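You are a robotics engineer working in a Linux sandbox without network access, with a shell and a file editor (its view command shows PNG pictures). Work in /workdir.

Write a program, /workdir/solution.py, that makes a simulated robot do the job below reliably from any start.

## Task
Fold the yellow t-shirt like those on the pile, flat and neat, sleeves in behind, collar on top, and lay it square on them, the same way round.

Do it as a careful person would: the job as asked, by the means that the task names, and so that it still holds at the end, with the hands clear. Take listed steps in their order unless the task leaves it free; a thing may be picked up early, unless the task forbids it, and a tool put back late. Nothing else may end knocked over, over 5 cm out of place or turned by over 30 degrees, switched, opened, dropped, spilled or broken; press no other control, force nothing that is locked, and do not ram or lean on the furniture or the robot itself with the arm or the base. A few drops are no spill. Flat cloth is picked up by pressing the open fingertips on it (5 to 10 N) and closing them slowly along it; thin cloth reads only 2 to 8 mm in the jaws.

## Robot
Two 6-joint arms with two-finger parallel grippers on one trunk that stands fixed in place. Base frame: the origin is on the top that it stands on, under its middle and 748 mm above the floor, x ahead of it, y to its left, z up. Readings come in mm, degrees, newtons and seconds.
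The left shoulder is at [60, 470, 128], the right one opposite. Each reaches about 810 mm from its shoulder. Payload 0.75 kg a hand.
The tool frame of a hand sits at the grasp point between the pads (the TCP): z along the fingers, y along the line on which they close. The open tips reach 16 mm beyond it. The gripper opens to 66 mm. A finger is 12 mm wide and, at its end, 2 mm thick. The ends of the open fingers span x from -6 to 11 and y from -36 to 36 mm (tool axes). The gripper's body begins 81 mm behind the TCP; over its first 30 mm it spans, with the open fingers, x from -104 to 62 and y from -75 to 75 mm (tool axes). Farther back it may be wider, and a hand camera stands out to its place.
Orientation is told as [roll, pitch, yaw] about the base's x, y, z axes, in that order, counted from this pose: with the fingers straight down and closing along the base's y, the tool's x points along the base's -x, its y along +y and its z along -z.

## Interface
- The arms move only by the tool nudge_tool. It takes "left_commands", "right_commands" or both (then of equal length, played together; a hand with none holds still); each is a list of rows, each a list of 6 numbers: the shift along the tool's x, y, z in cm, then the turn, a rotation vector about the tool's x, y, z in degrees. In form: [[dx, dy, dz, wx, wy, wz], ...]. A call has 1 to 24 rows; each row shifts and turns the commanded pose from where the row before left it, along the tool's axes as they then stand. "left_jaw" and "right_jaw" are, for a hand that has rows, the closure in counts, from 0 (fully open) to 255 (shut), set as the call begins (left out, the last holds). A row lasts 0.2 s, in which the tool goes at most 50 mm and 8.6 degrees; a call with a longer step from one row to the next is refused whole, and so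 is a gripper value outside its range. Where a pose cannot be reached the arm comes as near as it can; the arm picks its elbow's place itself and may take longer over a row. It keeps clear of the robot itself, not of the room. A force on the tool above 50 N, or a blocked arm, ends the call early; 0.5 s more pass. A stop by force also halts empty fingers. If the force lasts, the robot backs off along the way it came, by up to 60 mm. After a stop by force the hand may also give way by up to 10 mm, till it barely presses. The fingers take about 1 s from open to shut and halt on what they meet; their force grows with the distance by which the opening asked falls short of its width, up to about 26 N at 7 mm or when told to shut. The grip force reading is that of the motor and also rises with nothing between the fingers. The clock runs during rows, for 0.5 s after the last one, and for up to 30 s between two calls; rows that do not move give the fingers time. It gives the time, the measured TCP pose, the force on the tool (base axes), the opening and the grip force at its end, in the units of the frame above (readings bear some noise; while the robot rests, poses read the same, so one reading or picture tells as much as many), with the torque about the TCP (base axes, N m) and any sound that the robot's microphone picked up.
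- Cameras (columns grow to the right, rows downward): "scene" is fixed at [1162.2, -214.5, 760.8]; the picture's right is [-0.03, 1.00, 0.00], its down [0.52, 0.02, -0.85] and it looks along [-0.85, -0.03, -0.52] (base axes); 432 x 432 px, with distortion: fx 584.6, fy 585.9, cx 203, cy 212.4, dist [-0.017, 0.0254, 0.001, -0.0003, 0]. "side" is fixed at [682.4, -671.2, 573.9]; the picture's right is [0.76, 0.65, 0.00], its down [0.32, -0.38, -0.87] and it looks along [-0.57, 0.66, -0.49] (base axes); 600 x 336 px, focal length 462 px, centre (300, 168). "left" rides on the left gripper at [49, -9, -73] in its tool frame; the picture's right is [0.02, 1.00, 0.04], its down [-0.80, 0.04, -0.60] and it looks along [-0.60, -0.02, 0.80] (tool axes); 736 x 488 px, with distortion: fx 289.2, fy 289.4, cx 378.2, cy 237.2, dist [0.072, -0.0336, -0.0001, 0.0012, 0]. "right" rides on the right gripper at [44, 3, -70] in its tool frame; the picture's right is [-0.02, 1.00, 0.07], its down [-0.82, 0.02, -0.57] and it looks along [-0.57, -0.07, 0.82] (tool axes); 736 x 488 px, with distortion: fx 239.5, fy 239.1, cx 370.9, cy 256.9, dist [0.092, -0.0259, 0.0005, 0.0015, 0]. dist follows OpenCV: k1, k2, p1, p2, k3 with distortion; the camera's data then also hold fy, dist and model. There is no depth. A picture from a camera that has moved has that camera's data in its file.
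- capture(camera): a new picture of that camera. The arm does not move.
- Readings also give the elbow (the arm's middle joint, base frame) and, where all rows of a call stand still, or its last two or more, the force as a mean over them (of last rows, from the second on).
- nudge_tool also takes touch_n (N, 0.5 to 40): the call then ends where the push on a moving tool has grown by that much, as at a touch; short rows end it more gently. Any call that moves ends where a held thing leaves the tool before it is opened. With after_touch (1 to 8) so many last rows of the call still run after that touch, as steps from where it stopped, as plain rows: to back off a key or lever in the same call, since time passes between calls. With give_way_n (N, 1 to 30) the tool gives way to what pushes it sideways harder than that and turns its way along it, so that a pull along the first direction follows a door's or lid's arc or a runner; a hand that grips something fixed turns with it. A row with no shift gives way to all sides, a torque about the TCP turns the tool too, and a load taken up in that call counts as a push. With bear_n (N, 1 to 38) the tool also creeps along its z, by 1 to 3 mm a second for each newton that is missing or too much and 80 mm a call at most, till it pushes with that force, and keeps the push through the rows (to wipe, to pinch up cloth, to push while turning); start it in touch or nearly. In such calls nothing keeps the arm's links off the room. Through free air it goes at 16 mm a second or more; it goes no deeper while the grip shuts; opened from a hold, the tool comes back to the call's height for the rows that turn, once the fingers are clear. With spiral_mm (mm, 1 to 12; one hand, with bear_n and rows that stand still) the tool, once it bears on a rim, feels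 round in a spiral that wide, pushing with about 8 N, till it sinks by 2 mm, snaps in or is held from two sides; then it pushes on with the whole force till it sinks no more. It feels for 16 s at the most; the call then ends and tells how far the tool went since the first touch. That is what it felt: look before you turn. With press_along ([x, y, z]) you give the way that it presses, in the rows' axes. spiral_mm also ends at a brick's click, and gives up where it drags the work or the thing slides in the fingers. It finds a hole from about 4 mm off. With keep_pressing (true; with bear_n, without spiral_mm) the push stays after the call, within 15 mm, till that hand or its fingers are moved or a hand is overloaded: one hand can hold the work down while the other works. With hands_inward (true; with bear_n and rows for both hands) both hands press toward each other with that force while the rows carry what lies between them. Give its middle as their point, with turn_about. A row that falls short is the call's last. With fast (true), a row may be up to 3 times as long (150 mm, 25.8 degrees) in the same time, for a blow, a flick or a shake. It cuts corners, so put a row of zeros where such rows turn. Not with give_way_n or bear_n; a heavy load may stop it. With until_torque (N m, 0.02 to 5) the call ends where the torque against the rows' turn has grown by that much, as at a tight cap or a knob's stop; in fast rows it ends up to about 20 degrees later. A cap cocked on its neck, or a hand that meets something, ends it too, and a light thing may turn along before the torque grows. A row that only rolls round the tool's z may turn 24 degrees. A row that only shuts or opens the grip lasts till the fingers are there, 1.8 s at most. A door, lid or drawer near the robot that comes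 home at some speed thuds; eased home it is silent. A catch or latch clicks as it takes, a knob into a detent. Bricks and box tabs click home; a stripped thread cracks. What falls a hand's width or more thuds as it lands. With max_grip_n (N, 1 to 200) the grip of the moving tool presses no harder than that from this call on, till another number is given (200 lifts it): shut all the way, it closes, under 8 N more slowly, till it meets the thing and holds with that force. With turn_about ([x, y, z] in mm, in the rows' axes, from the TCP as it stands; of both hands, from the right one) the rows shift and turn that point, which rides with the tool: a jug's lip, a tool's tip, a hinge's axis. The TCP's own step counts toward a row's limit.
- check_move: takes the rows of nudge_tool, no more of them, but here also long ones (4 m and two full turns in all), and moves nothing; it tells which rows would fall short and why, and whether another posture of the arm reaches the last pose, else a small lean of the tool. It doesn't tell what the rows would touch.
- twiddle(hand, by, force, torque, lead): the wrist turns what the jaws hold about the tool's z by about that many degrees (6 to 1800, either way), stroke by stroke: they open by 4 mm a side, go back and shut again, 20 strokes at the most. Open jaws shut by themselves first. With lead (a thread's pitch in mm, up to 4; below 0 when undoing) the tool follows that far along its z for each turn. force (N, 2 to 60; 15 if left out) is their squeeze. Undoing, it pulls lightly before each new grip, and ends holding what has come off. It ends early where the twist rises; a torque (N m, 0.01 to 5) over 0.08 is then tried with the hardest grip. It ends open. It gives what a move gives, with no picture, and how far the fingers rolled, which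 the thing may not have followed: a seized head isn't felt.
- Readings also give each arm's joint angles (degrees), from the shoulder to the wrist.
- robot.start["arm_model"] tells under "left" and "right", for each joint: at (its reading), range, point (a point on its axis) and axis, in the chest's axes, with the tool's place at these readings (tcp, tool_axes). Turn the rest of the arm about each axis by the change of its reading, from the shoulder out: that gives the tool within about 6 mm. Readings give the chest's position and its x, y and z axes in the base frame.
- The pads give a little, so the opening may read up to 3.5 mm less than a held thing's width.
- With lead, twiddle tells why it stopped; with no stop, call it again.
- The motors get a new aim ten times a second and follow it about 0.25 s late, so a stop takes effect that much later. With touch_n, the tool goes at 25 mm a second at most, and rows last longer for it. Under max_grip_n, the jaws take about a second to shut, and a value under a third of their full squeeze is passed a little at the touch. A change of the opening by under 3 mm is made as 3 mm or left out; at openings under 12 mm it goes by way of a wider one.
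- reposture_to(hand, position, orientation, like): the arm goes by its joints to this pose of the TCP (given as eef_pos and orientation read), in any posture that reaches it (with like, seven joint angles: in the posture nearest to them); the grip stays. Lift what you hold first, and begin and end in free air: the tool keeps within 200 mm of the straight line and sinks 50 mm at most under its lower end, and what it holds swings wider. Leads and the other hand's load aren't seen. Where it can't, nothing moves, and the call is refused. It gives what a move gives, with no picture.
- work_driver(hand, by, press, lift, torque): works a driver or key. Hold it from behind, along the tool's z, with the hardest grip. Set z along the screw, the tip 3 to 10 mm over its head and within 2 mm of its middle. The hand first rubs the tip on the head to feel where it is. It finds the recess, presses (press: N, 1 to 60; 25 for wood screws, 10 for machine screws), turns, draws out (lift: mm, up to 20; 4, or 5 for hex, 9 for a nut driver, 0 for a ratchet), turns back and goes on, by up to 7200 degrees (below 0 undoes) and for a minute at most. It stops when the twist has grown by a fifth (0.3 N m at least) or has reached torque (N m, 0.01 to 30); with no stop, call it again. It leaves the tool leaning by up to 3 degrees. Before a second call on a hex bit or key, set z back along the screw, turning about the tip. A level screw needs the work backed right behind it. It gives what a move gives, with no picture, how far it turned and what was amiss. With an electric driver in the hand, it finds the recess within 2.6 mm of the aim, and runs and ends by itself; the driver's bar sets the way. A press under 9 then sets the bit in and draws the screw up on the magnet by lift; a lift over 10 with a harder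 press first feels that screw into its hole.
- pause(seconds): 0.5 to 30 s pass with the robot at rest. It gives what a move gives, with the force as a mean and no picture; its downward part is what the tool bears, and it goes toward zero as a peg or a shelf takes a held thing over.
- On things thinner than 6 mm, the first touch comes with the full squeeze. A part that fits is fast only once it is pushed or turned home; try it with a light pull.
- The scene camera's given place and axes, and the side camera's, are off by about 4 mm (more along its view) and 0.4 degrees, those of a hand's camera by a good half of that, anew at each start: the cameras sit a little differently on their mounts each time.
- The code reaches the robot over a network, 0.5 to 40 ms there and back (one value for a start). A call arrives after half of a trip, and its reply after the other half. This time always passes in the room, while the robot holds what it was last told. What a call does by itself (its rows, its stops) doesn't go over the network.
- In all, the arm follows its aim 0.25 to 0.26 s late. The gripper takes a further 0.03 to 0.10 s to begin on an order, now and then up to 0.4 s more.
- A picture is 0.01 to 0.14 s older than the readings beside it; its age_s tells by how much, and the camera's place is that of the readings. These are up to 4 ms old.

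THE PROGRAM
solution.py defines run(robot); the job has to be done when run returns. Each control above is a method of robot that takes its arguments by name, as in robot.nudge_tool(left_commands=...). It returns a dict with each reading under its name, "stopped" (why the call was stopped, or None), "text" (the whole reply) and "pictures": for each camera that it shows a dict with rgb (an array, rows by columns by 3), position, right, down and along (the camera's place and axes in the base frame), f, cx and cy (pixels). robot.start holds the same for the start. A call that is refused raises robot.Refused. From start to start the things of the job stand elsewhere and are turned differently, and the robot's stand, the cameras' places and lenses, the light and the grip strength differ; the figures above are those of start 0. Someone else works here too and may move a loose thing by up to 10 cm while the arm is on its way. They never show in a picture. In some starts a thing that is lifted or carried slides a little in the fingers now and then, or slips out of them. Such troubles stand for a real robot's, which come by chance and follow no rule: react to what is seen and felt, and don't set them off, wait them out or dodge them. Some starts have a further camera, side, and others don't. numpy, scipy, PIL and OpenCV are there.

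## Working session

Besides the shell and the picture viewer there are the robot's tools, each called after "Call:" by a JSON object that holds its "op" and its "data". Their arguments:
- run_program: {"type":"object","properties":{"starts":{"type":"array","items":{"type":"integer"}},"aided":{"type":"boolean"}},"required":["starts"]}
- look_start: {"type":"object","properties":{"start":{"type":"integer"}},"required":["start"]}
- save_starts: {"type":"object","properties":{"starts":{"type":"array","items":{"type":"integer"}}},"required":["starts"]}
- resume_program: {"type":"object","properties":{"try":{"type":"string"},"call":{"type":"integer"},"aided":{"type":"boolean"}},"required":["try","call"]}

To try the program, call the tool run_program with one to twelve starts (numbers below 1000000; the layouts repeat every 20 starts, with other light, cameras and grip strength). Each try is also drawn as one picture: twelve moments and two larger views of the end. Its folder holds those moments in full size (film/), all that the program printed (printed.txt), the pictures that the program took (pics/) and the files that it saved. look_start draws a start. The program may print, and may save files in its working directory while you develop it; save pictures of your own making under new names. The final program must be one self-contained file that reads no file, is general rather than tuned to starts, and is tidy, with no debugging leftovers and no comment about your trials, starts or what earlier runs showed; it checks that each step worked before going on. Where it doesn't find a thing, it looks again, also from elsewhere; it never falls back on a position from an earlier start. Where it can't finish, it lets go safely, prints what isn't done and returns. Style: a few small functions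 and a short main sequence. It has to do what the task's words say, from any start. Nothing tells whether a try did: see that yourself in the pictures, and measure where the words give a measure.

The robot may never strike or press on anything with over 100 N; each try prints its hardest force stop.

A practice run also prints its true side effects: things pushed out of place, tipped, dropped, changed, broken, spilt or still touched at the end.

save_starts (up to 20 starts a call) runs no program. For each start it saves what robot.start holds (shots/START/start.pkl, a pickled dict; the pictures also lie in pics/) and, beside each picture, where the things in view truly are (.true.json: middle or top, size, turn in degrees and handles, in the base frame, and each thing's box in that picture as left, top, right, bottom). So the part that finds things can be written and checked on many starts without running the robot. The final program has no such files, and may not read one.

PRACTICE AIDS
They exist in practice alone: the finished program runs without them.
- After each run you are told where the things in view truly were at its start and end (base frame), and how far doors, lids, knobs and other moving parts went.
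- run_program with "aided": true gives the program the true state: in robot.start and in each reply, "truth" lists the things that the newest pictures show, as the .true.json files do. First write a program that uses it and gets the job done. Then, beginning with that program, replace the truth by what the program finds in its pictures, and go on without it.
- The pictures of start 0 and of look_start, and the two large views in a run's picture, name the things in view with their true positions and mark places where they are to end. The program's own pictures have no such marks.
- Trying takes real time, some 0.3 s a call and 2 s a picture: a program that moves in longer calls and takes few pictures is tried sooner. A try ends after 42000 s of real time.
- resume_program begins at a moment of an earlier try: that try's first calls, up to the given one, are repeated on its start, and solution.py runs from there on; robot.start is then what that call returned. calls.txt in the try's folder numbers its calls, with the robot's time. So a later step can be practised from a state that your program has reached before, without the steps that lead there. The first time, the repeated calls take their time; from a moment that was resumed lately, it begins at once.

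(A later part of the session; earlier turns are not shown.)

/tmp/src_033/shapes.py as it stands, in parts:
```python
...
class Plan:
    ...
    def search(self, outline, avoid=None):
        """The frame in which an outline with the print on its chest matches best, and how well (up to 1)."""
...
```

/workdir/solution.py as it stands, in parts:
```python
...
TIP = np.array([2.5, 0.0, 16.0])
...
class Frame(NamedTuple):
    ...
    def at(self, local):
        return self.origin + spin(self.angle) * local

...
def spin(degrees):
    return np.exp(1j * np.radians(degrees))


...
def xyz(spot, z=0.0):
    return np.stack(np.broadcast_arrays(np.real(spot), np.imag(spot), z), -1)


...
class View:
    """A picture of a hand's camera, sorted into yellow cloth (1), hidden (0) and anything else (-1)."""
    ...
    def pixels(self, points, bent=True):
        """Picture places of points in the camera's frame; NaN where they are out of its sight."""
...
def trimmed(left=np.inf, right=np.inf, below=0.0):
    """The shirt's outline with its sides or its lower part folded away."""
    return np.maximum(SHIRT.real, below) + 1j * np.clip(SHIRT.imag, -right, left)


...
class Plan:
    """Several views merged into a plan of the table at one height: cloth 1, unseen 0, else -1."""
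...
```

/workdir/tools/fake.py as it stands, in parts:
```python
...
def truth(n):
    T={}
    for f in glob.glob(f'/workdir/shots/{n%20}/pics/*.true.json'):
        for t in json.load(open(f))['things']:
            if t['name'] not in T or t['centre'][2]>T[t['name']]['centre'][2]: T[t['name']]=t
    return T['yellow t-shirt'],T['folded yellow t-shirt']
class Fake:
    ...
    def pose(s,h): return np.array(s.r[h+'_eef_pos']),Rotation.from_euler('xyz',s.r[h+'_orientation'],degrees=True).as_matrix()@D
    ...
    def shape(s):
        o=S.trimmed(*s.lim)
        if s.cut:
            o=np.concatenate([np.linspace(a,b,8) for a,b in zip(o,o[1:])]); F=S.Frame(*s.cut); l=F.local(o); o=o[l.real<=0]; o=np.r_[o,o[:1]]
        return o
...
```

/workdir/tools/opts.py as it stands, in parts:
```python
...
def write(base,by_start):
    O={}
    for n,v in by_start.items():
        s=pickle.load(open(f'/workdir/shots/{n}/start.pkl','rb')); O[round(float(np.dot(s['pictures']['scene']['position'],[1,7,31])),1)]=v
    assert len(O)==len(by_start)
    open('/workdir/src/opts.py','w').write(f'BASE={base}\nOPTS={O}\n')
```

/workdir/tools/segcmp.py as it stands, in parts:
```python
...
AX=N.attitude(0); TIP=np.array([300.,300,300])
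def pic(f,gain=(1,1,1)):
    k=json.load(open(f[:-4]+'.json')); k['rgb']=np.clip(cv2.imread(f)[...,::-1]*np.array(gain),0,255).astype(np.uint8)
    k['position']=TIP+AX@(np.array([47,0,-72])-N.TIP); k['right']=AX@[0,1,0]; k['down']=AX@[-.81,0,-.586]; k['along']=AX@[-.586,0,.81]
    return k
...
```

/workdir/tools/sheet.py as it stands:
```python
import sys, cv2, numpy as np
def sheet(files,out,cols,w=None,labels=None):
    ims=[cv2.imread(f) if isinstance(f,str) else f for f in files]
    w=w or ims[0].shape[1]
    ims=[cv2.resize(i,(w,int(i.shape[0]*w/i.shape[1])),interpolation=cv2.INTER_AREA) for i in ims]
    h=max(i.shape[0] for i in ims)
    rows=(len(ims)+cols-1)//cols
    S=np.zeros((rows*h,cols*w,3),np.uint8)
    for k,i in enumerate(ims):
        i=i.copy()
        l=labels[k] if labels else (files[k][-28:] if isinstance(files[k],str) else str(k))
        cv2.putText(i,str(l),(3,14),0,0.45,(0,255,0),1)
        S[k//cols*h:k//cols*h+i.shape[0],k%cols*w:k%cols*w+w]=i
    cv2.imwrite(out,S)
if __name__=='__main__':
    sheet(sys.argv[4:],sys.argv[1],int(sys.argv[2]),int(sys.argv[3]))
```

```bash
cd /workdir && cat > tools/reg.py <<'E'
import sys,glob,re,cv2,numpy as np
from scipy import ndimage
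np.set_printoptions(precision=2,suppress=True,linewidth=200)
def nums(s): return np.array(list(map(float,re.findall(r'-?\d+\.?\d*',s))))
def hands(l): return [(nums(a),nums(b)) for a,b in re.findall(r'[lr] \[([^\]]*)\] e \[([^\]]*)\]',l)]
def mask(f,c):
    b,g,r=cv2.split(cv2.GaussianBlur(cv2.imread(f).astype(np.float32),(0,0),1)+6); y=np.log(g/b)
    m=ndimage.binary_fill_holes(y>0.45*np.percentile(y,90)); lb,_=ndimage.label(m); return lb==lb[c]
def load(runs):
  R=[]
  for run in runs:
    for d in sorted(glob.glob(f'/workdir/runs/{run}_*')):
      try:
        L=open(d+'/log.txt').read().split('\n'); E=[l for l in L if l.startswith('END')]
        n=int(d.split('start')[1]); Ts=[i for i,l in enumerate(L) if l.startswith('   T')]; it=Ts[-2]; c=nums(L[it])[:15].reshape(5,3)
        (l,el),(r,er)=hands(L[it-1]); u=(r-l)/np.linalg.norm(r-l); H=(c-(l+r)/2)@u; w=np.cross(u,[0,0,1])
        (l2,el2),(r2,er2)=hands(L[Ts[-1]-1])
        i0=max(i for i,x in enumerate(L) if x.startswith('close')); ip=max(i for i in range(i0,it) if re.search(r'w \d\.\d',L[i]) and len(hands(L[i]))==2 and hands(L[i])[0][0][2]<30)
        (pl,epl),(pr,epr)=hands(L[ip]); pu=(pr-pl)*[1,1,0]; pu/=np.linalg.norm(pu); pw=np.cross(pu,[0,0,1])
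        e=nums(E[-1]); ed=nums([x for x in L if x.startswith('edges')][-1]); land=nums([x for x in L if x.startswith('landing')][-1]); st=nums([x for x in L if x.startswith('strip')][-1])
        pile=nums([x for x in L if x.startswith('pile')][-1])
        m=mask(sorted(glob.glob(d+'/plan*shirt.png'))[-1],(300,270)); A=np.arange(20,356,5)
        S=np.array([[270-np.flatnonzero(m[440-a])[0],np.flatnonzero(m[440-a])[-1]-269] for a in A]); mid=(S[:,0]-S[:,1])/2
        up=np.polyfit(A[A>=200],mid[A>=200],1)[0]*170; lo=-np.polyfit(A[A<=200],mid[A<=200],1)[0]*170
        em=mask(d+'/end_top.png',(200,200)); F=np.array([[135-np.flatnonzero(em[2*(440-a)])[0]/2,np.flatnonzero(em[2*(440-a)])[-1]/2-134.5] for a in range(225,366,5)])
        R.append(dict(run=run,n=n,top=(e[3]+e[5])/2,low=(e[7]+e[9])/2,L=max(e[5],e[7]),Rr=-min(e[3],e[9]),neck=e[19],hem=(e[11]+e[13])/2,hangneck=H[4],hanghem=H[:2].mean(),perr=e[23],
          dalong=(epr-epl)@pw,pdu=(epr+epl)@pu/2,dz=er[2]-el[2],du=(er+el)@u/2,dw=(er-el)@w,dz2=er2[2]-el2[2],du2=(er2+el2)@u/2,dw2=(er2-el2)@w,lean=land[1],short=land[3],outw=land[4],prnt=ed[2],up=up,lo=lo,
          turn=(np.degrees(np.arctan2(u[1],u[0])-np.arctan2(pu[1],pu[0]))+180)%360-180,px=pile[3],py=pile[4],pang=pile[2]%360,gap=np.linalg.norm(r-l),sang=st[3],
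          shw=S[A>=300].sum(1).max(),hemw=S[A<=80].sum(1).max(),midw=S[A==200].sum(),FL=F[:,0].max(),FR=F[:,1].max()))
      except Exception as x: pass
  return R
def fit(R,y,X,show=True):
    runs=sorted({r['run'] for r in R}); A=np.array([[r[k] for k in X]+[r['run']==q for q in runs] for r in R],float); Y=np.array([r[y] for r in R])
    c=np.linalg.lstsq(A,Y,rcond=None)[0]; res=Y-A@c; s=np.sqrt((res**2).sum()/(len(Y)-A.shape[1]))
    if show: print(y,'sd %.1f'%s,{k:'%.2f±%.2f'%(v,e) for k,v,e in zip(X,c,s*np.sqrt(np.diag(np.linalg.pinv(A.T@A))))},c[len(X):].round())
    return s
if __name__=='__main__':
  R=[r for r in load(sys.argv[1:]) if abs(r['top'])<40 and abs(r['hem'])<50]; print(len(R))
  feats='dalong pdu dz du dw dz2 du2 dw2 lean short outw prnt up lo turn px py pang gap sang'.split()
  for y in 'top low neck hem hangneck hanghem perr FL FR'.split():
    X=[]; s=fit(R,y,X,False); print('--',y,'sd %.1f'%s)
    while True:
        t,k=min((fit(R,y,X+[k],False),k) for k in feats+['shw','hemw']*(y[0]=='F') if k not in X)
        if t>s*0.975: break
        s=t; X.append(k)
    fit(R,y,X)
  print({k:'%.1f±%.1f'%(np.mean([r[k] for r in R]),np.std([r[k] for r in R])) for k in feats})
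E
python3 tools/reg.py 027 028 029 030 031 032 033
```

```text
29
-- top sd 5.9
top sd 2.9 {'turn': '-0.31±0.03', 'sang': '7.18±1.63', 'prnt': '0.78±0.18', 'du': '1.47±0.51', 'dalong': '-0.60±0.24'} [-18. -17. -10. -19.]
-- low sd 4.2
low sd 2.5 {'pdu': '-3.26±0.60', 'du2': '1.38±0.55', 'dz2': '-0.69±0.20', 'outw': '0.33±0.18', 'du': '-1.35±0.50', 'dalong': '0.48±0.21'} [11. 11.  8.  9.]
-- neck sd 11.1
neck sd 3.8 {'dalong': '1.25±0.33', 'px': '0.08±0.01', 'prnt': '1.73±0.27', 'lean': '0.07±0.04', 'lo': '-0.92±0.42', 'gap': '0.55±0.16', 'outw': '-1.29±0.37', 'du': '1.45±0.75'} [-62. -52. -51. -68.]
-- hem sd 10.7
hem sd 7.2 {'dz': '-0.92±0.43', 'dalong': '-1.71±0.54', 'px': '0.03±0.01'} [-21. -23. -19. -17.]
-- hangneck sd 15.6
hangneck sd 7.3 {'du': '2.20±1.40', 'prnt': '1.70±0.38', 'dz': '1.27±0.41', 'py': '-0.20±0.07', 'dalong': '1.32±0.58'} [52. 41. 48. 48.]
-- hanghem sd 7.1
hanghem sd 5.4 {'dalong': '-1.73±0.46', 'dw2': '0.67±0.36', 'pdu': '2.78±1.31', 'up': '-1.50±0.67', 'sang': '4.93±2.58'} [-27. -32. -25. -21.]
-- perr sd 3.2
perr sd 1.7 {'px': '-0.04±0.01', 'turn': '-0.20±0.04', 'pdu': '-1.42±0.41', 'prnt': '-0.18±0.09', 'dalong': '0.21±0.13'} [5. 7. 7. 6.]
-- FL sd 5.5
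FL sd 4.7 {'shw': '0.50±0.17', 'outw': '0.64±0.29'} [6. 8. 7. 7.]
-- FR sd 7.2
FR sd 4.7 {'pang': '1.28±0.46', 'pdu': '-4.82±1.28', 'py': '-0.38±0.14', 'turn': '-0.91±0.41', 'shw': '-0.42±0.23'} [-43. -49. -55. -43.]
{'dalong': '-5.6±2.8', 'pdu': '4.3±0.9', 'dz': '-3.4±3.8', 'du': '-1.4±1.3', 'dw': '2.3±2.0', 'dz2': '-5.9±3.0', 'du2': '-0.7±1.2', 'dw2': '1.8±3.4', 'lean': '-12.7±28.9', 'short': '0.0±0.0', 'outw': '0.9±3.2', 'prnt': '-1.1±4.2', 'up': '0.2±1.7', 'lo': '0.5±2.2', 'turn': '-52.9±19.9', 'px': '276.2±116.6', 'py': '194.3±24.3', 'pang': '200.3±16.7', 'gap': '90.3±8.3', 'sang': '-0.1±0.5'}
```

```bash
cd /workdir && sed -i 's/      except Exception as x: pass/      except Exception as x: import traceback; BAD.append((d[-12:],traceback.extract_tb(x.__traceback__)[0].lineno))/; s/^def load(runs):/BAD=[]\ndef load(runs):/' tools/reg.py && python3 - <<'E'
import sys; sys.path.insert(0,'tools')
import reg,collections
R=reg.load('026 027 028 029 030 031 032 033'.split()); print(len(R),collections.Counter(r['run'] for r in R)); print(collections.Counter((d[:3],l) for d,l in reg.BAD))
print([(r['n'],r['top']) for r in R if abs(r['top'])>40][:20])
E
ls -d runs/0{26,27,28,29,30,31,32,33}_* | cut -c6-8 | uniq -c; for d in runs/033_*; do grep END $d/log.txt | tail -1; done | cut -c1-200
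```

```text
59 Counter({'026': 12, '031': 12, '032': 12, '033': 12, '027': 11})
Counter({('027', 16): 1, ('028', 16): 1, ('029', 16): 1, ('030', 16): 1})
[(366, np.float64(92.5)), (368, np.float64(76.0)), (373, np.float64(81.0)), (386, np.float64(91.5)), (388, np.float64(71.5)), (404, np.float64(89.5)), (406, np.float64(86.0)), (408, np.float64(76.5)), (410, np.float64(89.5)), (418, np.float64(84.0)), (419, np.float64(84.5)), (428, np.float64(72.0)), (430, np.float64(79.0)), (431, np.float64(87.5)), (433, np.float64(82.0)), (444, np.float64(87.0)), (446, np.float64(86.5)), (450, np.float64(73.5)), (464, np.float64(91.0)), (466, np.float64(89.0))]
     12 026
     12 027
      1 028
      1 029
      1 030
     12 031
     12 032
     12 033
END {centre:[(-8,-2)] corners:[(65,-109) (79,92) (-88,86) (-98,-76)] own_corners:[(79,49) (69,-48) (50,-3) (39,-18)] neck:[(84,-10)]} 32 0.29 pile (2,-5) 13
END {centre:[(-1,-3)] corners:[(94,-89) (64,89) (-86,71) (-81,-78)] own_corners:[(82,60) (79,-35) (60,24) (28,-36)] neck:[(98,2)]} 34 0.28 pile (2,-5) 12
END {centre:[(-2,6)] corners:[(72,104) (-94,78) (-78,-82) (90,-83)] own_corners:[(78,48) (77,-28) (49,33) (34,-18)] neck:[(93,20)]} 42 0.28 pile (1,1) 14
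END {centre:[(-17,-3)] corners:[(82,-86) (63,91) (-104,69) (-100,-80)] own_corners:[(67,28) (65,-34) (26,30) (14,-30)] neck:[(82,8)]} 35 0.28 pile (0,-5) 12
END {centre:[(-8,-4)] corners:[(68,96) (-92,82) (-89,-82) (83,-96)] own_corners:[(66,26) (65,-51) (53,24) (30,-19)] neck:[(87,5)]} 32 0.29 pile (-1,-2) 13
END {centre:[(-6,-7)] corners:[(70,97) (-87,64) (-88,-88) (77,-107)] own_corners:[(75,89) (75,-13) (39,31) (29,-33)] neck:[(93,-25)]} 29 0.29 pile (-0,3) 12
END {centre:[(-1,-2)] corners:[(93,-86) (86,91) (-87,76) (-80,-87)] own_corners:[(77,45) (81,-34) (37,7) (54,-23)] neck:[(99,-3)]} 33 0.29 pile (4,-2) 13
END {centre:[(-9,-2)] corners:[(81,94) (-89,81) (-98,-79) (79,-92)] own_corners:[(73,44) (57,-66) (38,33) (32,1)] neck:[(87,5)]} 34 0.30 pile (-1,-2) 13
END {centre:[(-1,3)] corners:[(96,-91) (83,104) (-88,76) (-79,-74)] own_corners:[(71,34) (64,-36) (58,28) (55,-13)] neck:[(105,12)]} 41 0.30 pile (4,-2) 14
END {centre:[(-6,-4)] corners:[(85,-95) (78,97) (-89,80) (-90,-88)] own_corners:[(72,50) (69,-45) (51,-2) (23,-16)] neck:[(93,5)]} 32 0.30 pile (1,-6) 13
END {centre:[(3,-1)] corners:[(84,-107) (90,98) (-83,71) (-88,-81)] own_corners:[(75,49) (77,-28) (46,30) (69,9)] neck:[(99,-24)]} 29 0.31 pile (0,0) 12
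END {centre:[(-10,0)] corners:[(78,92) (-92,80) (-96,-76) (75,-95)] own_corners:[(67,32) (66,-45) (41,24) (47,-26)] neck:[(89,-2)]} 33 0.29 pile (-0,-3) 13
```

```bash
cd /workdir && python3 - <<'E'
s=open('tools/reg.py').read()
s=s.replace("        pile=nums(","        C=e[2:10].reshape(4,2); e[2:10]=np.ravel([C[np.argmax(C@q)] for q in ((1,-1),(1,1),(-1,1),(-1,-1))])\n        pile=nums(")
s=s.replace("if t>s*0.975","if t>s*0.965").replace("for y in 'top low neck hem hangneck hanghem perr FL FR'.split()","for r in R: r['top0']=r['top']-r['perr']; r['low0']=r['low']-r['perr']; r['hem0']=r['hem']-r['perr']; r['neck0']=r['neck']-r['perr']\n  for y in 'top top0 low low0 neck0 hem0 hangneck hanghem perr L Rr'.split()")
open('tools/reg.py','w').write(s)
E
python3 tools/reg.py 026 027 031 032 033
```

```text
59
-- top sd 7.9
top sd 6.6 {'turn': '-0.20±0.04'} [-10. -10. -13.  -7. -12.]
-- top0 sd 9.1
top0 sd 7.8 {'turn': '-0.21±0.05'} [-11. -10. -13.  -6. -11.]
-- low sd 4.1
low sd 3.8 {'gap': '0.17±0.06'} [-19. -16. -17. -16. -19.]
-- low0 sd 5.3
low0 sd 4.3 {'gap': '0.28±0.06', 'prnt': '0.46±0.16', 'lo': '-0.68±0.28'} [-29. -24. -24. -22. -27.]
-- neck0 sd 14.2
neck0 sd 7.9 {'px': '0.09±0.01', 'prnt': '2.08±0.31', 'lean': '0.13±0.04', 'gap': '0.58±0.13', 'dalong': '1.19±0.44', 'lo': '-1.51±0.53', 'outw': '-0.93±0.35'} [-66. -63. -63. -58. -71.]
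-- hem0 sd 11.8
hem0 sd 10.2 {'dalong': '-1.73±0.53', 'px': '0.04±0.01'} [-20. -19. -20. -14. -14.]
-- hangneck sd 14.8
hangneck sd 8.8 {'dalong': '2.39±0.47', 'dz': '1.47±0.26', 'prnt': '1.65±0.32', 'du2': '2.06±0.68'} [12. 14. 10. 12. 14.]
-- hanghem sd 7.5
hanghem sd 7.2 {'dalong': '-0.88±0.38'} [ -9. -11. -12.  -7.  -5.]
-- perr sd 3.1
perr sd 2.8 {'px': '-0.01±0.00'} [3. 2. 2. 2. 2.]
-- L sd 8.4
L sd 6.9 {'dw2': '-0.54±0.24', 'gap': '0.34±0.10', 'du2': '1.32±0.57'} [61. 62. 60. 60. 64.]
-- Rr sd 10.3
Rr sd 8.4 {'turn': '0.27±0.05'} [107. 106. 108.  97. 112.]
{'dalong': '-5.7±2.6', 'pdu': '4.2±1.1', 'dz': '-4.3±4.5', 'du': '-1.2±1.3', 'dw': '1.5±3.7', 'dz2': '-5.2±4.0', 'du2': '-0.3±1.8', 'dw2': '0.6±4.1', 'lean': '3.6±34.6', 'short': '0.0±0.0', 'outw': '1.1±3.9', 'prnt': '-1.5±3.8', 'up': '0.2±1.9', 'lo': '0.3±2.2', 'turn': '-60.7±21.6', 'px': '252.4±105.9', 'py': '195.8±26.1', 'pang': '192.0±21.6', 'gap': '90.9±10.1', 'sang': '-0.0±0.4'}
```

```bash
cd /workdir && cat > tools/strips.py <<'E'
"""top views of the shirt at each look of the right hand (raw poses), for final-build runs"""
import sys,glob,json,cv2,numpy as np
sys.path.insert(0,'/workdir'); sys.path.insert(0,'/workdir/tools')
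import solution as S
from sheet import sheet
from segcmp import pic,TIP,AX
from fake import truth
def view(f):
    v=S.View('left',pic(f),TIP,AX); k=json.load(open(f[:-4]+'.json'))
    v.pose=lambda e:(np.array(k['position']),np.array([k['right'],k['down'],k['along']]).T); v.bgr=cv2.imread(f); return v
def warp(v,P):
    eye,ax=v.pose(0); uv=np.nan_to_num(v.pixels((P-eye)@ax),nan=-9).astype(np.float32); im=cv2.remap(v.bgr,uv,None,2)
    return np.clip(im*(215/np.percentile(im.max(2),92)),0,255).astype(np.uint8)
ims=[];L=[]
for n in sys.argv[1:]:
    d=sorted(glob.glob(f'/workdir/runs/*_start{n}'))[-1]
    fs=[f for f in sorted(glob.glob(d+'/pics/*right.png'))]; z=[json.load(open(f[:-4]+'.json'))['position'][2] for f in fs]
    low=[i for i in range(len(fs)) if z[i]<200][-3:]; P=truth(int(n))[1]; h=P['centre'][2]-42
    for stage,i in enumerate(low):
        best=None
        for f in fs[i-2:i]:
            v=view(f); p=S.Plan([v],0,h); o=S.trimmed(*[81]*stage); F,s=p.search(o,avoid=complex(*P['centre'][:2])+120*S.spin(np.arange(0,360,45)))
            if best is None or s>best[0]: best=s,F,v
        s,F,v=best; Lc=np.arange(430,-40,-1.)[:,None]+1j*np.arange(250 if stage==0 else 130,-250 if stage<2 else -130,-1.); im=warp(v,S.xyz(F.at(Lc),h)).copy()
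        cv2.polylines(im,[np.int32(np.c_[Lc[0,0].imag-o.imag,430-o.real])],True,(0,0,255))
        row=im if stage==0 else np.hstack([row,im])
    ims.append(row); L.append(n)
sheet(ims,'/workdir/view/a.png',2,800,L)
E
python3 tools/strips.py 1002 1022 1014 1017 1012 1001
```

```text
(no output)
```

View /workdir/view/a.png

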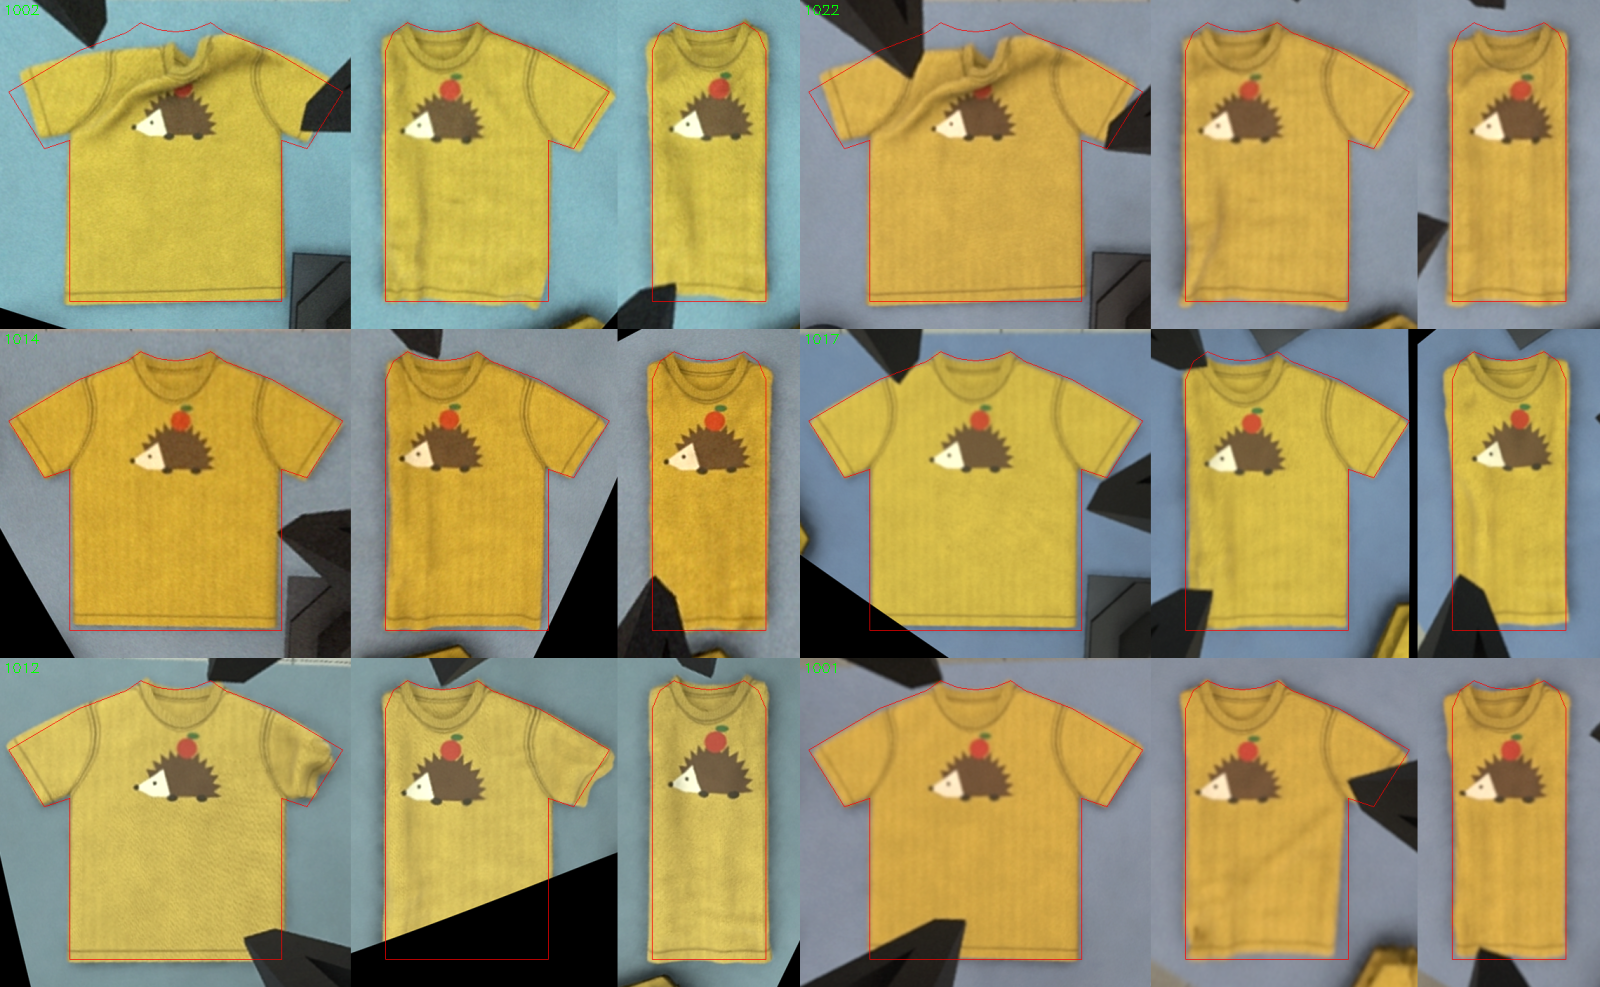

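```bash
cd /workdir && cat > tools/flaps.py <<'E'
"""how far the tucked corners lie inside their fold lines"""
import sys,glob,re,numpy as np
def nums(s): return np.array(list(map(float,re.findall(r'-?\d+\.?\d*',s))))
def hands(l): return [(nums(a),nums(b)) for a,b in re.findall(r'[lr] \[([^\]]*)\] e \[([^\]]*)\]',l)]
rows=[]
for run in sys.argv[1:]:
  for d in glob.glob(f'/workdir/runs/{run}_*'):
    L=open(d+'/log.txt').read().split('\n'); E=[l for l in L if l.startswith('END')]; Ts=[i for i,l in enumerate(L) if l.startswith('   T')]
    if not E or len(Ts)<4: continue
    n=int(d.split('start')[1]); out=[]
    for it,s in ((Ts[-4],1),(Ts[-3],-1)):
        H=hands(L[it-1])
        if len(H)<2: break
        c=nums(L[it])[:15].reshape(5,3); (l,el),(r,er)=H; u=(r-l)/np.linalg.norm(r-l); w=s*np.cross(u,[0,0,1]); D=(c-l)@w
        out.append('hem %3.0f z%2.0f slv %3.0f ez %3.0f %3.0f'%(D[0 if s>0 else 1],c[0 if s>0 else 1,2]-c[:,2].min(),D[3 if s>0 else 2],el[2],er[2])+(' len %3.0f'%np.linalg.norm(r-l) if s>0 else ' Lhem %3.0f'%(172-D[0])))
    it=Ts[-2]; c=nums(L[it])[:15].reshape(5,3); (l,el),(r,er)=hands(L[it-1]); u=(r-l)/np.linalg.norm(r-l); Hh=(c-(l+r)/2)@u
    e=nums(E[-1]); rows.append((n%20,f"{run}_{n} "+' | '.join(out)+f" | hang {Hh[0]:3.0f} {Hh[1]:3.0f} end {e[11]:3.0f} {e[13]:3.0f}"))
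for k,r in sorted(rows): print(k,r)
E
python3 tools/flaps.py 027 031 032 033
```

```text
0 027_400 hem  29 z 0 slv 118 ez  -2   2 len 329 | hem  29 z 0 slv  94 ez   2   2 Lhem  93 | hang  18 -23 end  29 -24
1 027_401 hem  45 z 2 slv 112 ez -10   2 len 329 | hem  28 z 1 slv  93 ez  -9   4 Lhem  91 | hang  25 -55 end  25 -70
1 032_441 hem  39 z 0 slv 122 ez  -7   1 len 331 | hem  31 z 0 slv 109 ez   5   4 Lhem  92 | hang  22  -8 end  27 -17
1 033_461 hem  39 z 0 slv 114 ez  -5   0 len 329 | hem  33 z 1 slv 101 ez   8   1 Lhem  81 | hang  46 -42 end  49 -48
2 031_422 hem  39 z 1 slv 119 ez  -2   1 len 322 | hem  25 z 1 slv  85 ez  -9   3 Lhem  82 | hang  21 -30 end  27 -23
3 027_403 hem -35 z 1 slv 114 ez  11   1 len 323 | hem  36 z 1 slv  87 ez  16   3 Lhem  24 | hang  50 -28 end  73 -20
3 033_463 hem  35 z 1 slv 111 ez  -4   0 len 323 | hem  41 z 1 slv  94 ez   1   2 Lhem  89 | hang  50 -35 end  60 -35
4 027_404 hem  40 z 1 slv 105 ez  -2   0 len 331 | hem  12 z 0 slv  93 ez  -6   2 Lhem  93 | hang  15 -28 end  24 -24
4 032_444 hem  36 z 2 slv 111 ez  -2   1 len 328 | hem  14 z 0 slv  98 ez -10   0 Lhem  92 | hang  15 -34 end  28 -26
4 033_464 hem  44 z 1 slv 103 ez  -4   2 len 327 | hem  20 z 0 slv 112 ez  -2   0 Lhem  84 | hang  40 -30 end  48 -28
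5 031_425 hem  28 z 0 slv 119 ez   3   1 len 327 | hem  44 z 4 slv  76 ez   0   1 Lhem 100 | hang  25 -40 end  62 -23
5 032_445 hem  31 z 0 slv 120 ez   5   2 len 326 | hem  44 z 0 slv  99 ez  -5   4 Lhem  89 | hang  52 -49 end  95 -56
5 033_465 hem  39 z 1 slv 117 ez  -4   2 len 325 | hem  49 z 0 slv  93 ez  -5   1 Lhem  87 | hang  21 -39 end  28 -34
6 027_406 hem  35 z 0 slv 110 ez   1   2 len 330 | hem  45 z 0 slv  48 ez  -6   2 Lhem  90 | hang   3 -20 end  20 -25
6 032_446 hem  10 z 0 slv 109 ez  -6   2 len 331 | hem  28 z 0 slv 111 ez  -9   2 Lhem  50 | hang  56 -29 end  65 -36
6 033_466 hem  29 z 1 slv 107 ez  -5   0 len 328 | hem  10 z 0 slv 115 ez  -8   1 Lhem  73 | hang  31 -51 end  26 -51
8 027_408 hem  34 z 1 slv 114 ez   5   0 len 323 | hem  48 z 0 slv  79 ez  -4   4 Lhem  83 | hang  32 -23 end  51 -27
8 031_428 hem   6 z 0 slv 106 ez   5   4 len 325 | hem  36 z 0 slv  75 ez  -4   6 Lhem  77 | hang  25 -20 end  33  -8
8 033_468 hem  -3 z 1 slv 104 ez   6   2 len 324 | hem  45 z 1 slv 104 ez  -4   1 Lhem  70 | hang  50 -18 end  89 -13
9 031_429 hem  25 z 1 slv 115 ez  -8   0 len 330 | hem  36 z 0 slv  99 ez -12   0 Lhem  87 | hang  18 -44 end  28 -42
9 032_449 hem  20 z 1 slv 105 ez  -2   2 len 330 | hem  42 z 1 slv 110 ez  -9   2 Lhem  77 | hang  25 -28 end  43 -24
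10 027_410 hem  47 z 0 slv 107 ez  -4   1 len 323 | hem  24 z 1 slv  86 ez  -8   0 Lhem 108 | hang  26 -52 end  51 -43
10 031_430 hem  17 z 1 slv  83 ez  -2   2 len 323 | hem  39 z 1 slv 103 ez -10   1 Lhem  93 | hang  39 -38 end  61 -30
10 032_450 hem  42 z 1 slv 111 ez  -2   2 len 322 | hem  37 z10 slv  99 ez  -7   1 Lhem 109 | hang  10 -25 end  19 -24
11 031_431 hem  43 z 1 slv 118 ez   2   3 len 330 | hem  29 z 0 slv  89 ez   5   3 Lhem 102 | hang  13 -28 end  27 -13
12 027_412 hem  43 z 0 slv 113 ez   5   0 len 330 | hem  34 z 0 slv  92 ez   8   3 Lhem  87 | hang  32 -46 end  42 -41
12 031_432 hem  42 z 0 slv 119 ez   4   1 len 330 | hem  34 z 0 slv  78 ez   6   4 Lhem  96 | hang  29 -46 end  41 -51
12 032_452 hem  38 z 0 slv 117 ez   3   2 len 328 | hem  33 z 0 slv  92 ez   5   1 Lhem 121 | hang  14 -44 end  33 -27
12 033_472 hem  39 z 0 slv 110 ez   7   2 len 326 | hem  36 z 1 slv  85 ez   8   3 Lhem  95 | hang  30 -42 end  45 -34
13 031_433 hem  41 z 1 slv 117 ez   3   2 len 330 | hem  29 z 5 slv  77 ez   8   3 Lhem  85 | hang  47 -72 end  46 -84
13 033_473 hem  42 z 1 slv 122 ez   4   1 len 328 | hem  25 z 9 slv 106 ez   9   3 Lhem  79 | hang  30 -51 end  44 -66
14 033_474 hem  44 z 1 slv 116 ez  -3   1 len 327 | hem  51 z 4 slv 109 ez   4   2 Lhem  92 | hang  27 -41 end  34 -36
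15 027_415 hem  28 z 0 slv 116 ez   4   0 len 329 | hem  36 z 0 slv  93 ez   2   2 Lhem  72 | hang  36 -51 end  51 -49
15 031_435 hem  26 z 0 slv 107 ez   6   3 len 328 | hem  48 z 1 slv  90 ez   3   3 Lhem  91 | hang  20 -29 end  31 -27
15 032_455 hem  22 z 0 slv 113 ez   3   1 len 327 | hem  52 z 1 slv 114 ez  -4   5 Lhem  86 | hang  17 -22 end  24  -9
16 027_416 hem  33 z 1 slv 118 ez  -3   0 len 331 | hem  17 z 0 slv  85 ez  -8   3 Lhem  85 | hang  45 -65 end  51 -68
16 031_436 hem  33 z 0 slv 121 ez  -8   3 len 330 | hem  28 z 0 slv  80 ez -10   3 Lhem  75 | hang  33 -38 end  40 -48
16 032_456 hem  35 z 0 slv 120 ez  -2   1 len 330 | hem  32 z 1 slv  77 ez  -4  -1 Lhem 107 | hang  39 -31 end  43 -34
16 032_476 hem  35 z 1 slv 117 ez  -5   2 len 330 | hem   9 z 0 slv 115 ez  -3   2 Lhem  76 | hang  19 -48 end  18 -50
17 031_437 hem  23 z 1 slv 111 ez  -3   0 len 329 | hem -24 z 1 slv  75 ez   0  -1 Lhem  88 | hang  55 -71 end  70 -73
17 032_437 hem   2 z 0 slv 113 ez  -2  -1 len 330 | hem  -4 z 1 slv  87 ez  -8  -2 Lhem  89 | hang  32 -26 end  31 -44
17 032_457 hem  36 z 0 slv 118 ez   3   1 len 330 | hem  49 z 3 slv  95 ez  -4   1 Lhem  84 | hang  11 -25 end  14 -29
17 033_477 hem  12 z 0 slv 109 ez  -4   3 len 328 | hem  39 z 0 slv  98 ez -10   3 Lhem  60 | hang  48 -30 end  50 -45
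18 027_418 hem  34 z 1 slv 105 ez   0   1 len 323 | hem  29 z 1 slv  80 ez   5   3 Lhem  77 | hang  14 -21 end  18 -31
18 033_478 hem  42 z 1 slv  96 ez   0   0 len 323 | hem  29 z 1 slv  98 ez   2   1 Lhem  86 | hang  41 -34 end  49 -28
19 031_419 hem  50 z 1 slv 119 ez   5   1 len 326 | hem  32 z 1 slv  94 ez   9   3 Lhem 102 | hang  39 -47 end  48 -56
19 033_479 hem  49 z 1 slv 119 ez   4   2 len 324 | hem  36 z 1 slv  96 ez   7   3 Lhem  97 | hang  28 -39 end  32 -45
```

```bash
cd /workdir && cat > tools/flaps2.py <<'E'
import sys,glob,re,numpy as np
def nums(s): return np.array(list(map(float,re.findall(r'-?\d+\.?\d*',s))))
def hands(l): return [(nums(a),nums(b)) for a,b in re.findall(r'[lr] \[([^\]]*)\] e \[([^\]]*)\]',l)]
s=int(sys.argv[1]); rows=[]
for run in sys.argv[2:]:
  for d in glob.glob(f'/workdir/runs/{run}_*'):
    L=open(d+'/log.txt').read().split('\n'); E=[l for l in L if l.startswith('END')]; Ts=[i for i,l in enumerate(L) if l.startswith('   T')]
    if not E or len(Ts)<4: continue
    n=int(d.split('start')[1]); it=Ts[-4 if s>0 else -3]; H=hands(L[it-1])
    if len(H)<2: continue
    c=nums(L[it])[:15].reshape(5,3); (l,el),(r,er)=H; u=(r-l)/np.linalg.norm(r-l); w=s*np.cross(u,[0,0,1]); k=0 if s>0 else 1
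    i0=max(i for i in range(it) if L[i].startswith('close')); il=max(i for i in range(it) if L[i].startswith('left leans')); ln=nums(L[max(i for i in range(it) if L[i].startswith('line'))])
    g=nums(L[i0])[1:]; ridge=np.degrees(np.arctan2(g[5]-g[1],g[4]-g[0])); tw=(g[2]-ridge+90)%180-90; flip=abs((g[2]-ridge+180)%360-180)>90
    W=[(float(m[2]),float(m[1])) for x in L[i0:it] if (m:=re.search(r' l \[.*?Fz (\S+) w (\S+)',x))]; sh=[W[i] +(W[i-1][1],) for i in range(1,len(W)) if W[i][0]<15<W[i-1][0]]
    rows.append(((c[k]-l)@w,f"{run}_{n} L{n%20:<2} along {(c[k]-l)@u:3.0f} ez {el[2]:3.0f} spot {ln[0]:.0f},{ln[1]:.0f} tw {tw:3.0f} flip {flip:d} tilt {g[3]:3.0f} w {[x[0] for x in sh]}>{W[-1][0]} F {sh[-1][2]:.0f} {L[il].split(']] ')[0].split('] [')[-2:]}".replace("'",'')))
for k,r in sorted(rows)[:22]+sorted(rows)[22::3]: print('%3.0f'%k,r)
E
python3 tools/flaps2.py 1 026 027 031 032 033
```

```text
-35 027_403 L3  along   0 ez  11 spot 32,77 tw -10 flip 0 tilt  15 w [4.2]>4.0 F 10 [0 15 -30, 0 15 -30]
 -6 026_386 L6  along -27 ez  10 spot 28,78 tw -20 flip 0 tilt  15 w [5.4]>3.3 F 10 [0 15 0, 0 15 7]
 -3 033_468 L8  along -19 ez   6 spot 35,73 tw  30 flip 0 tilt -30 w [6.0]>2.6 F 10 [0 -15 22, -7 0 15]
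  2 032_437 L17 along -19 ez  -2 spot 29,77 tw -10 flip 0 tilt   8 w [3.5]>3.5 F 17 [0 7 7, 0 7 22]
  6 031_428 L8  along -24 ez   5 spot 35,73 tw  30 flip 0 tilt -30 w [3.4]>3.4 F 12 [0 -15 15, 0 7 0]
 10 032_446 L6  along -24 ez  -6 spot 29,76 tw -20 flip 0 tilt  15 w [7.8]>4.0 F 17 [0 15 -7, 0 15 7]
 10 026_376 L16 along -15 ez  -2 spot 29,74 tw  10 flip 0 tilt -30 w [4.0]>3.6 F 17 [0 -22 15, -7 -15 15]
 12 033_477 L17 along -19 ez  -4 spot 30,76 tw  10 flip 0 tilt -15 w [3.9]>3.9 F 11 [0 -7 15, 0 0 30]
 13 026_366 L6  along -18 ez  -2 spot 28,75 tw  20 flip 0 tilt -15 w [5.9]>3.1 F 16 [0 -7 0, 0 7 7]
 17 031_430 L10 along -33 ez  -2 spot 44,76 tw   0 flip 0 tilt   0 w [3.7]>3.5 F 16 [0 0 0, 0 7 7]
 18 026_375 L15 along -22 ez   0 spot 28,81 tw  20 flip 0 tilt -30 w [6.2]>3.1 F 12 [0 -22 0, 0 -7 0]
 20 032_449 L9  along -28 ez  -2 spot 29,76 tw -10 flip 0 tilt   8 w [4.4]>4.1 F 14 [0 7 0, 0 7 7]
 21 026_388 L8  along -24 ez   4 spot 38,73 tw  30 flip 0 tilt -30 w [5.0]>2.8 F 10 [0 -7 7, 0 7 0]
 21 026_369 L9  along -30 ez  -3 spot 29,72 tw -20 flip 0 tilt   8 w [3.6]>3.2 F 17 [0 7 0, 0 7 7]
 22 032_455 L15 along -20 ez   3 spot 28,78 tw  30 flip 0 tilt -30 w [4.2]>2.8 F 11 [0 -15 -7, 0 0 -7]
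 23 031_437 L17 along -25 ez  -3 spot 29,76 tw -10 flip 0 tilt   8 w [5.1]>4.7 F 18 [0 7 7, 0 7 22]
 25 031_429 L9  along -29 ez  -8 spot 28,75 tw -10 flip 0 tilt   8 w [4.2]>3.8 F 18 [0 7 -7, 0 7 7]
 26 031_435 L15 along -20 ez   6 spot 29,76 tw  30 flip 0 tilt -30 w [4.0]>3.7 F 10 [0 -22 -15, 7 -7 -15]
 28 027_415 L15 along -22 ez   4 spot 27,78 tw  30 flip 0 tilt -30 w [5.8]>2.9 F 10 [0 -15 -7, 0 0 -7]
 28 031_425 L5  along -24 ez   3 spot 30,77 tw -10 flip 0 tilt  15 w [5.4]>4.5 F 12 [0 15 -15, 0 15 -15]
 29 033_466 L6  along -30 ez  -5 spot 29,77 tw -20 flip 0 tilt  15 w [4.8]>4.8 F 16 [0 15 0, 0 15 7]
 29 027_400 L0  along -22 ez  -2 spot 28,76 tw  -0 flip 0 tilt   0 w [5.5]>4.3 F 13 [0 0 -22, 0 0 -22]
 31 026_368 L8  along -19 ez  -7 spot 37,70 tw  30 flip 0 tilt -30 w [4.8]>2.6 F 10 [0 -15 7, 0 7 0]
 33 027_416 L16 along -15 ez  -3 spot 28,78 tw  10 flip 0 tilt -22 w [3.8]>3.6 F 16 [0 -15 7, 0 -7 15]
 34 027_418 L18 along -23 ez   0 spot 35,79 tw  30 flip 0 tilt -22 w [4.4]>2.9 F 11 [0 -22 -22, 0 -7 -22]
 35 027_406 L6  along -18 ez   1 spot 28,76 tw  20 flip 0 tilt -15 w [3.2]>3.0 F 11 [0 -7 7, 0 7 15]
 36 032_457 L17 along -18 ez   3 spot 29,76 tw  10 flip 0 tilt -15 w [6.0]>3.1 F 12 [0 -7 15, 0 7 22]
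 39 033_465 L5  along -26 ez  -4 spot 30,78 tw -10 flip 0 tilt  15 w [3.8]>3.5 F 13 [0 15 -15, 0 15 -15]
 39 032_441 L1  along  -4 ez  -7 spot 28,77 tw  30 flip 0 tilt -30 w [3.8]>3.5 F 11 [0 -15 7, 0 0 7]
 41 026_392 L12 along -19 ez   6 spot 29,79 tw -10 flip 0 tilt  15 w [5.1]>4.4 F 11 [0 15 -22, 0 15 -22]
 42 033_473 L13 along -13 ez   4 spot 31,76 tw  30 flip 0 tilt -22 w [3.2]>2.9 F 10 [0 -22 -30, 0 -15 -22]
 43 026_372 L12 along -26 ez   5 spot 30,72 tw -10 flip 0 tilt  22 w [6.0]>3.2 F 12 [0 22 -22, 0 15 -22]
 44 033_464 L4  along -24 ez  -4 spot 30,77 tw  10 flip 0 tilt -15 w [5.0]>4.8 F 16 [0 -15 -22, 0 -7 -15]
 46 026_362 L2  along -19 ez   3 spot 27,69 tw  20 flip 0 tilt -30 w [6.6]>3.5 F 13 [0 -15 7, 0 -7 15]
 50 031_419 L19 along -16 ez   5 spot 33,72 tw  -0 flip 0 tilt   0 w [3.6]>3.4 F 12 [0 0 -37, 0 0 -37]
```

```bash
cd /workdir && python3 tools/flaps2.py -1 031 032 033 | head -24; sed -n 30,90p tools/fake.py
```

```text
-24 031_437 L17 along -14 ez   0 spot 28,-81 tw  -0 flip 0 tilt   0 w [3.9]>3.5 F 14 [0 0 37, 0 -7 37]
 -4 032_437 L17 along  -8 ez  -8 spot 29,-79 tw   0 flip 0 tilt   0 w [3.9]>3.9 F 16 [0 0 37, 0 -7 37]
  9 032_476 L16 along -22 ez  -3 spot 30,-85 tw   0 flip 0 tilt   0 w [4.9]>3.1 F 10 [0 0 30, 0 -7 37]
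 10 033_466 L6  along -14 ez  -8 spot 29,-82 tw  -0 flip 0 tilt   0 w [6.3]>3.6 F 12 [0 0 37, 0 0 37]
 14 032_444 L4  along -16 ez -10 spot 36,-86 tw  -0 flip 0 tilt   0 w [5.3]>4.9 F 15 [0 0 30, 0 0 37]
 20 033_464 L4  along -18 ez  -2 spot 30,-89 tw   0 flip 0 tilt   0 w [3.9]>3.9 F 14 [0 0 37, 0 0 37]
 25 031_422 L2  along -23 ez  -9 spot 31,-75 tw   0 flip 0 tilt   0 w [5.7]>5.5 F 14 [0 0 22, 0 0 30]
 25 033_473 L13 along -15 ez   9 spot 31,-86 tw   0 flip 0 tilt   0 w [5.8]>5.4 F 10 [0 0 37, 0 0 37]
 28 032_446 L6  along -12 ez  -9 spot 29,-83 tw  -0 flip 0 tilt   0 w [5.6]>3.4 F 12 [0 0 30, 0 0 37]
 28 031_436 L16 along -25 ez -10 spot 30,-85 tw   0 flip 0 tilt   0 w [6.1]>3.4 F 14 [0 0 22, 0 0 30]
 29 031_433 L13 along -15 ez   8 spot 32,-85 tw   0 flip 0 tilt   0 w [3.8]>3.4 F 10 [0 0 22, 0 0 37]
 29 033_478 L18 along -24 ez   2 spot 30,-90 tw   0 flip 0 tilt   0 w [5.9]>3.0 F 13 [0 0 30, 0 -7 37]
 29 031_431 L11 along -20 ez   5 spot 34,-89 tw   0 flip 0 tilt   0 w [6.5]>3.1 F 14 [0 0 22, 0 0 37]
 31 032_441 L1  along -18 ez   5 spot 29,-88 tw  -0 flip 0 tilt   0 w [5.2]>3.5 F 11 [0 0 30, 0 -7 37]
 32 032_456 L16 along -28 ez  -4 spot 31,-85 tw   0 flip 0 tilt   0 w [5.9]>3.7 F 13 [0 0 30, 0 -7 37]
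 32 031_419 L19 along -15 ez   9 spot 32,-87 tw  -0 flip 0 tilt   0 w [5.1]>4.5 F 16 [0 0 22, 0 0 37]
 33 033_461 L1  along -19 ez   8 spot 29,-91 tw  -0 flip 0 tilt   0 w [7.1]>3.2 F 15 [0 0 37, 0 -7 37]
 33 032_452 L12 along -22 ez   5 spot 30,-87 tw  -0 flip 0 tilt   0 w [4.2]>4.0 F 12 [0 0 30, 0 0 37]
 34 031_432 L12 along -21 ez   6 spot 28,-85 tw  -0 flip 0 tilt   0 w [6.7]>3.5 F 14 [0 0 22, 0 0 37]
 36 033_472 L12 along -22 ez   8 spot 30,-86 tw   0 flip 0 tilt   0 w [6.8]>3.4 F 13 [0 0 37, 0 0 45]
 36 033_479 L19 along -20 ez   7 spot 31,-89 tw   0 flip 0 tilt   0 w [3.7]>3.7 F 13 [0 0 37, 0 0 45]
 36 031_429 L9  along -20 ez -12 spot 29,-79 tw  -0 flip 0 tilt   0 w [6.3]>5.9 F 14 [0 0 30, 0 0 37]
 36 031_428 L8  along -27 ez  -4 spot 28,-83 tw   0 flip 0 tilt   0 w [3.4]>3.4 F 14 [0 0 30, 0 0 37]
 39 033_477 L17 along -21 ez -10 spot 30,-88 tw  -0 flip 0 tilt   0 w [7.6]>3.7 F 13 [0 0 37, 0 0 30]
        return o
    def pause(s,seconds): return s.r
    def capture(s,camera):
        if camera not in S.HANDS: return dict(s.r)
        k=dict(s.start['pictures'][camera]); p,R=s.pose(camera); e=p+R@s.mount[camera][0]; A=R@s.mount[camera][1]
        k.update(position=e,right=A[:,0],down=A[:,1],along=A[:,2],dist=np.zeros(5)); im=np.zeros((488,736,3),np.uint8); im[:]=(90,100,120)
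        for f,o,z in ((s.p,S.FOLDED,s.z+57),(s.f,s.shape(),s.sz)):
            for o,col in ((o,(190,140,40)),(np.r_[S.PRINT,S.PRINT[:1]],(110,70,55))):
                o=np.concatenate([np.linspace(a,b,20) for a,b in zip(o,o[1:])]); q=(S.xyz(f.at(o),z)-e)@A; q=q[q[:,2]>5]
                if len(q)>2: cv2.fillPoly(im,[np.int32(16*(q[:,:2]/q[:,2:]*[k['f'],k['fy']]+[k['cx'],k['cy']]))],col,shift=4)
        k['rgb']=im; return dict(s.r,pictures={camera:k})
    def nudge_tool(s,**k):
        t=[complex(*s.tip(h)[:2]) for h in S.HANDS]
        if k.get('left_jaw')==193: s.cut=None
        if k.get("right_jaw")==255 and not s.held: s.held=[s.f.local(x) for x in t]; s.high=0
        elif s.held and k.get('right_jaw',255)<255:
            a,b=s.held; ang=np.angle((t[1]-t[0])/(b-a),deg=True); s.f=S.Frame(t[0]-S.spin(ang)*a,ang); s.held=None
            if s.high>100:
                pass
                if abs(a-b)<200: s.lim[2]=a.real+10; s.sz=s.z+80
                else: s.lim[int(a.imag<0)]=max(82,abs(a.imag)-8)
        for h in S.HANDS:
            p,R=s.pose(h)
            for r in k.get(h+'_commands',[]):
                assert np.linalg.norm(r[:3])<=5 and np.linalg.norm(r[3:])<=8.6,r
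                p=p+R@r[:3]*10; R=R@Rotation.from_rotvec(r[3:],degrees=True).as_matrix(); n=len(k[h+'_commands']); s.high=max(getattr(s,'high',0),p[2])
            s.r[h+'_eef_pos']=p; s.r[h+'_orientation']=Rotation.from_matrix(R@D).as_euler('xyz',degrees=True)
            s.r[h+'_force']=[0,0,10. if s.tip(h)[2]<s.z+4 else 0]
            if h+'_jaw' in k: s.r[h+'_grip_width']=max(6,round(66*(1-k[h+'_jaw']/255)))
        s.r['clock']=round(s.r['clock']+.5+.2*n,1); return s.r
if __name__=='__main__':
    for n in sys.argv[1:]:
        os.system(f'rm -rf /tmp/fake{n}; mkdir /tmp/fake{n}'); os.chdir(f'/tmp/fake{n}'); t=time.time(); f=Fake(int(n)); S.run(f); print(n,'clock',f.r['clock'],'cpu',round(time.time()-t))
```

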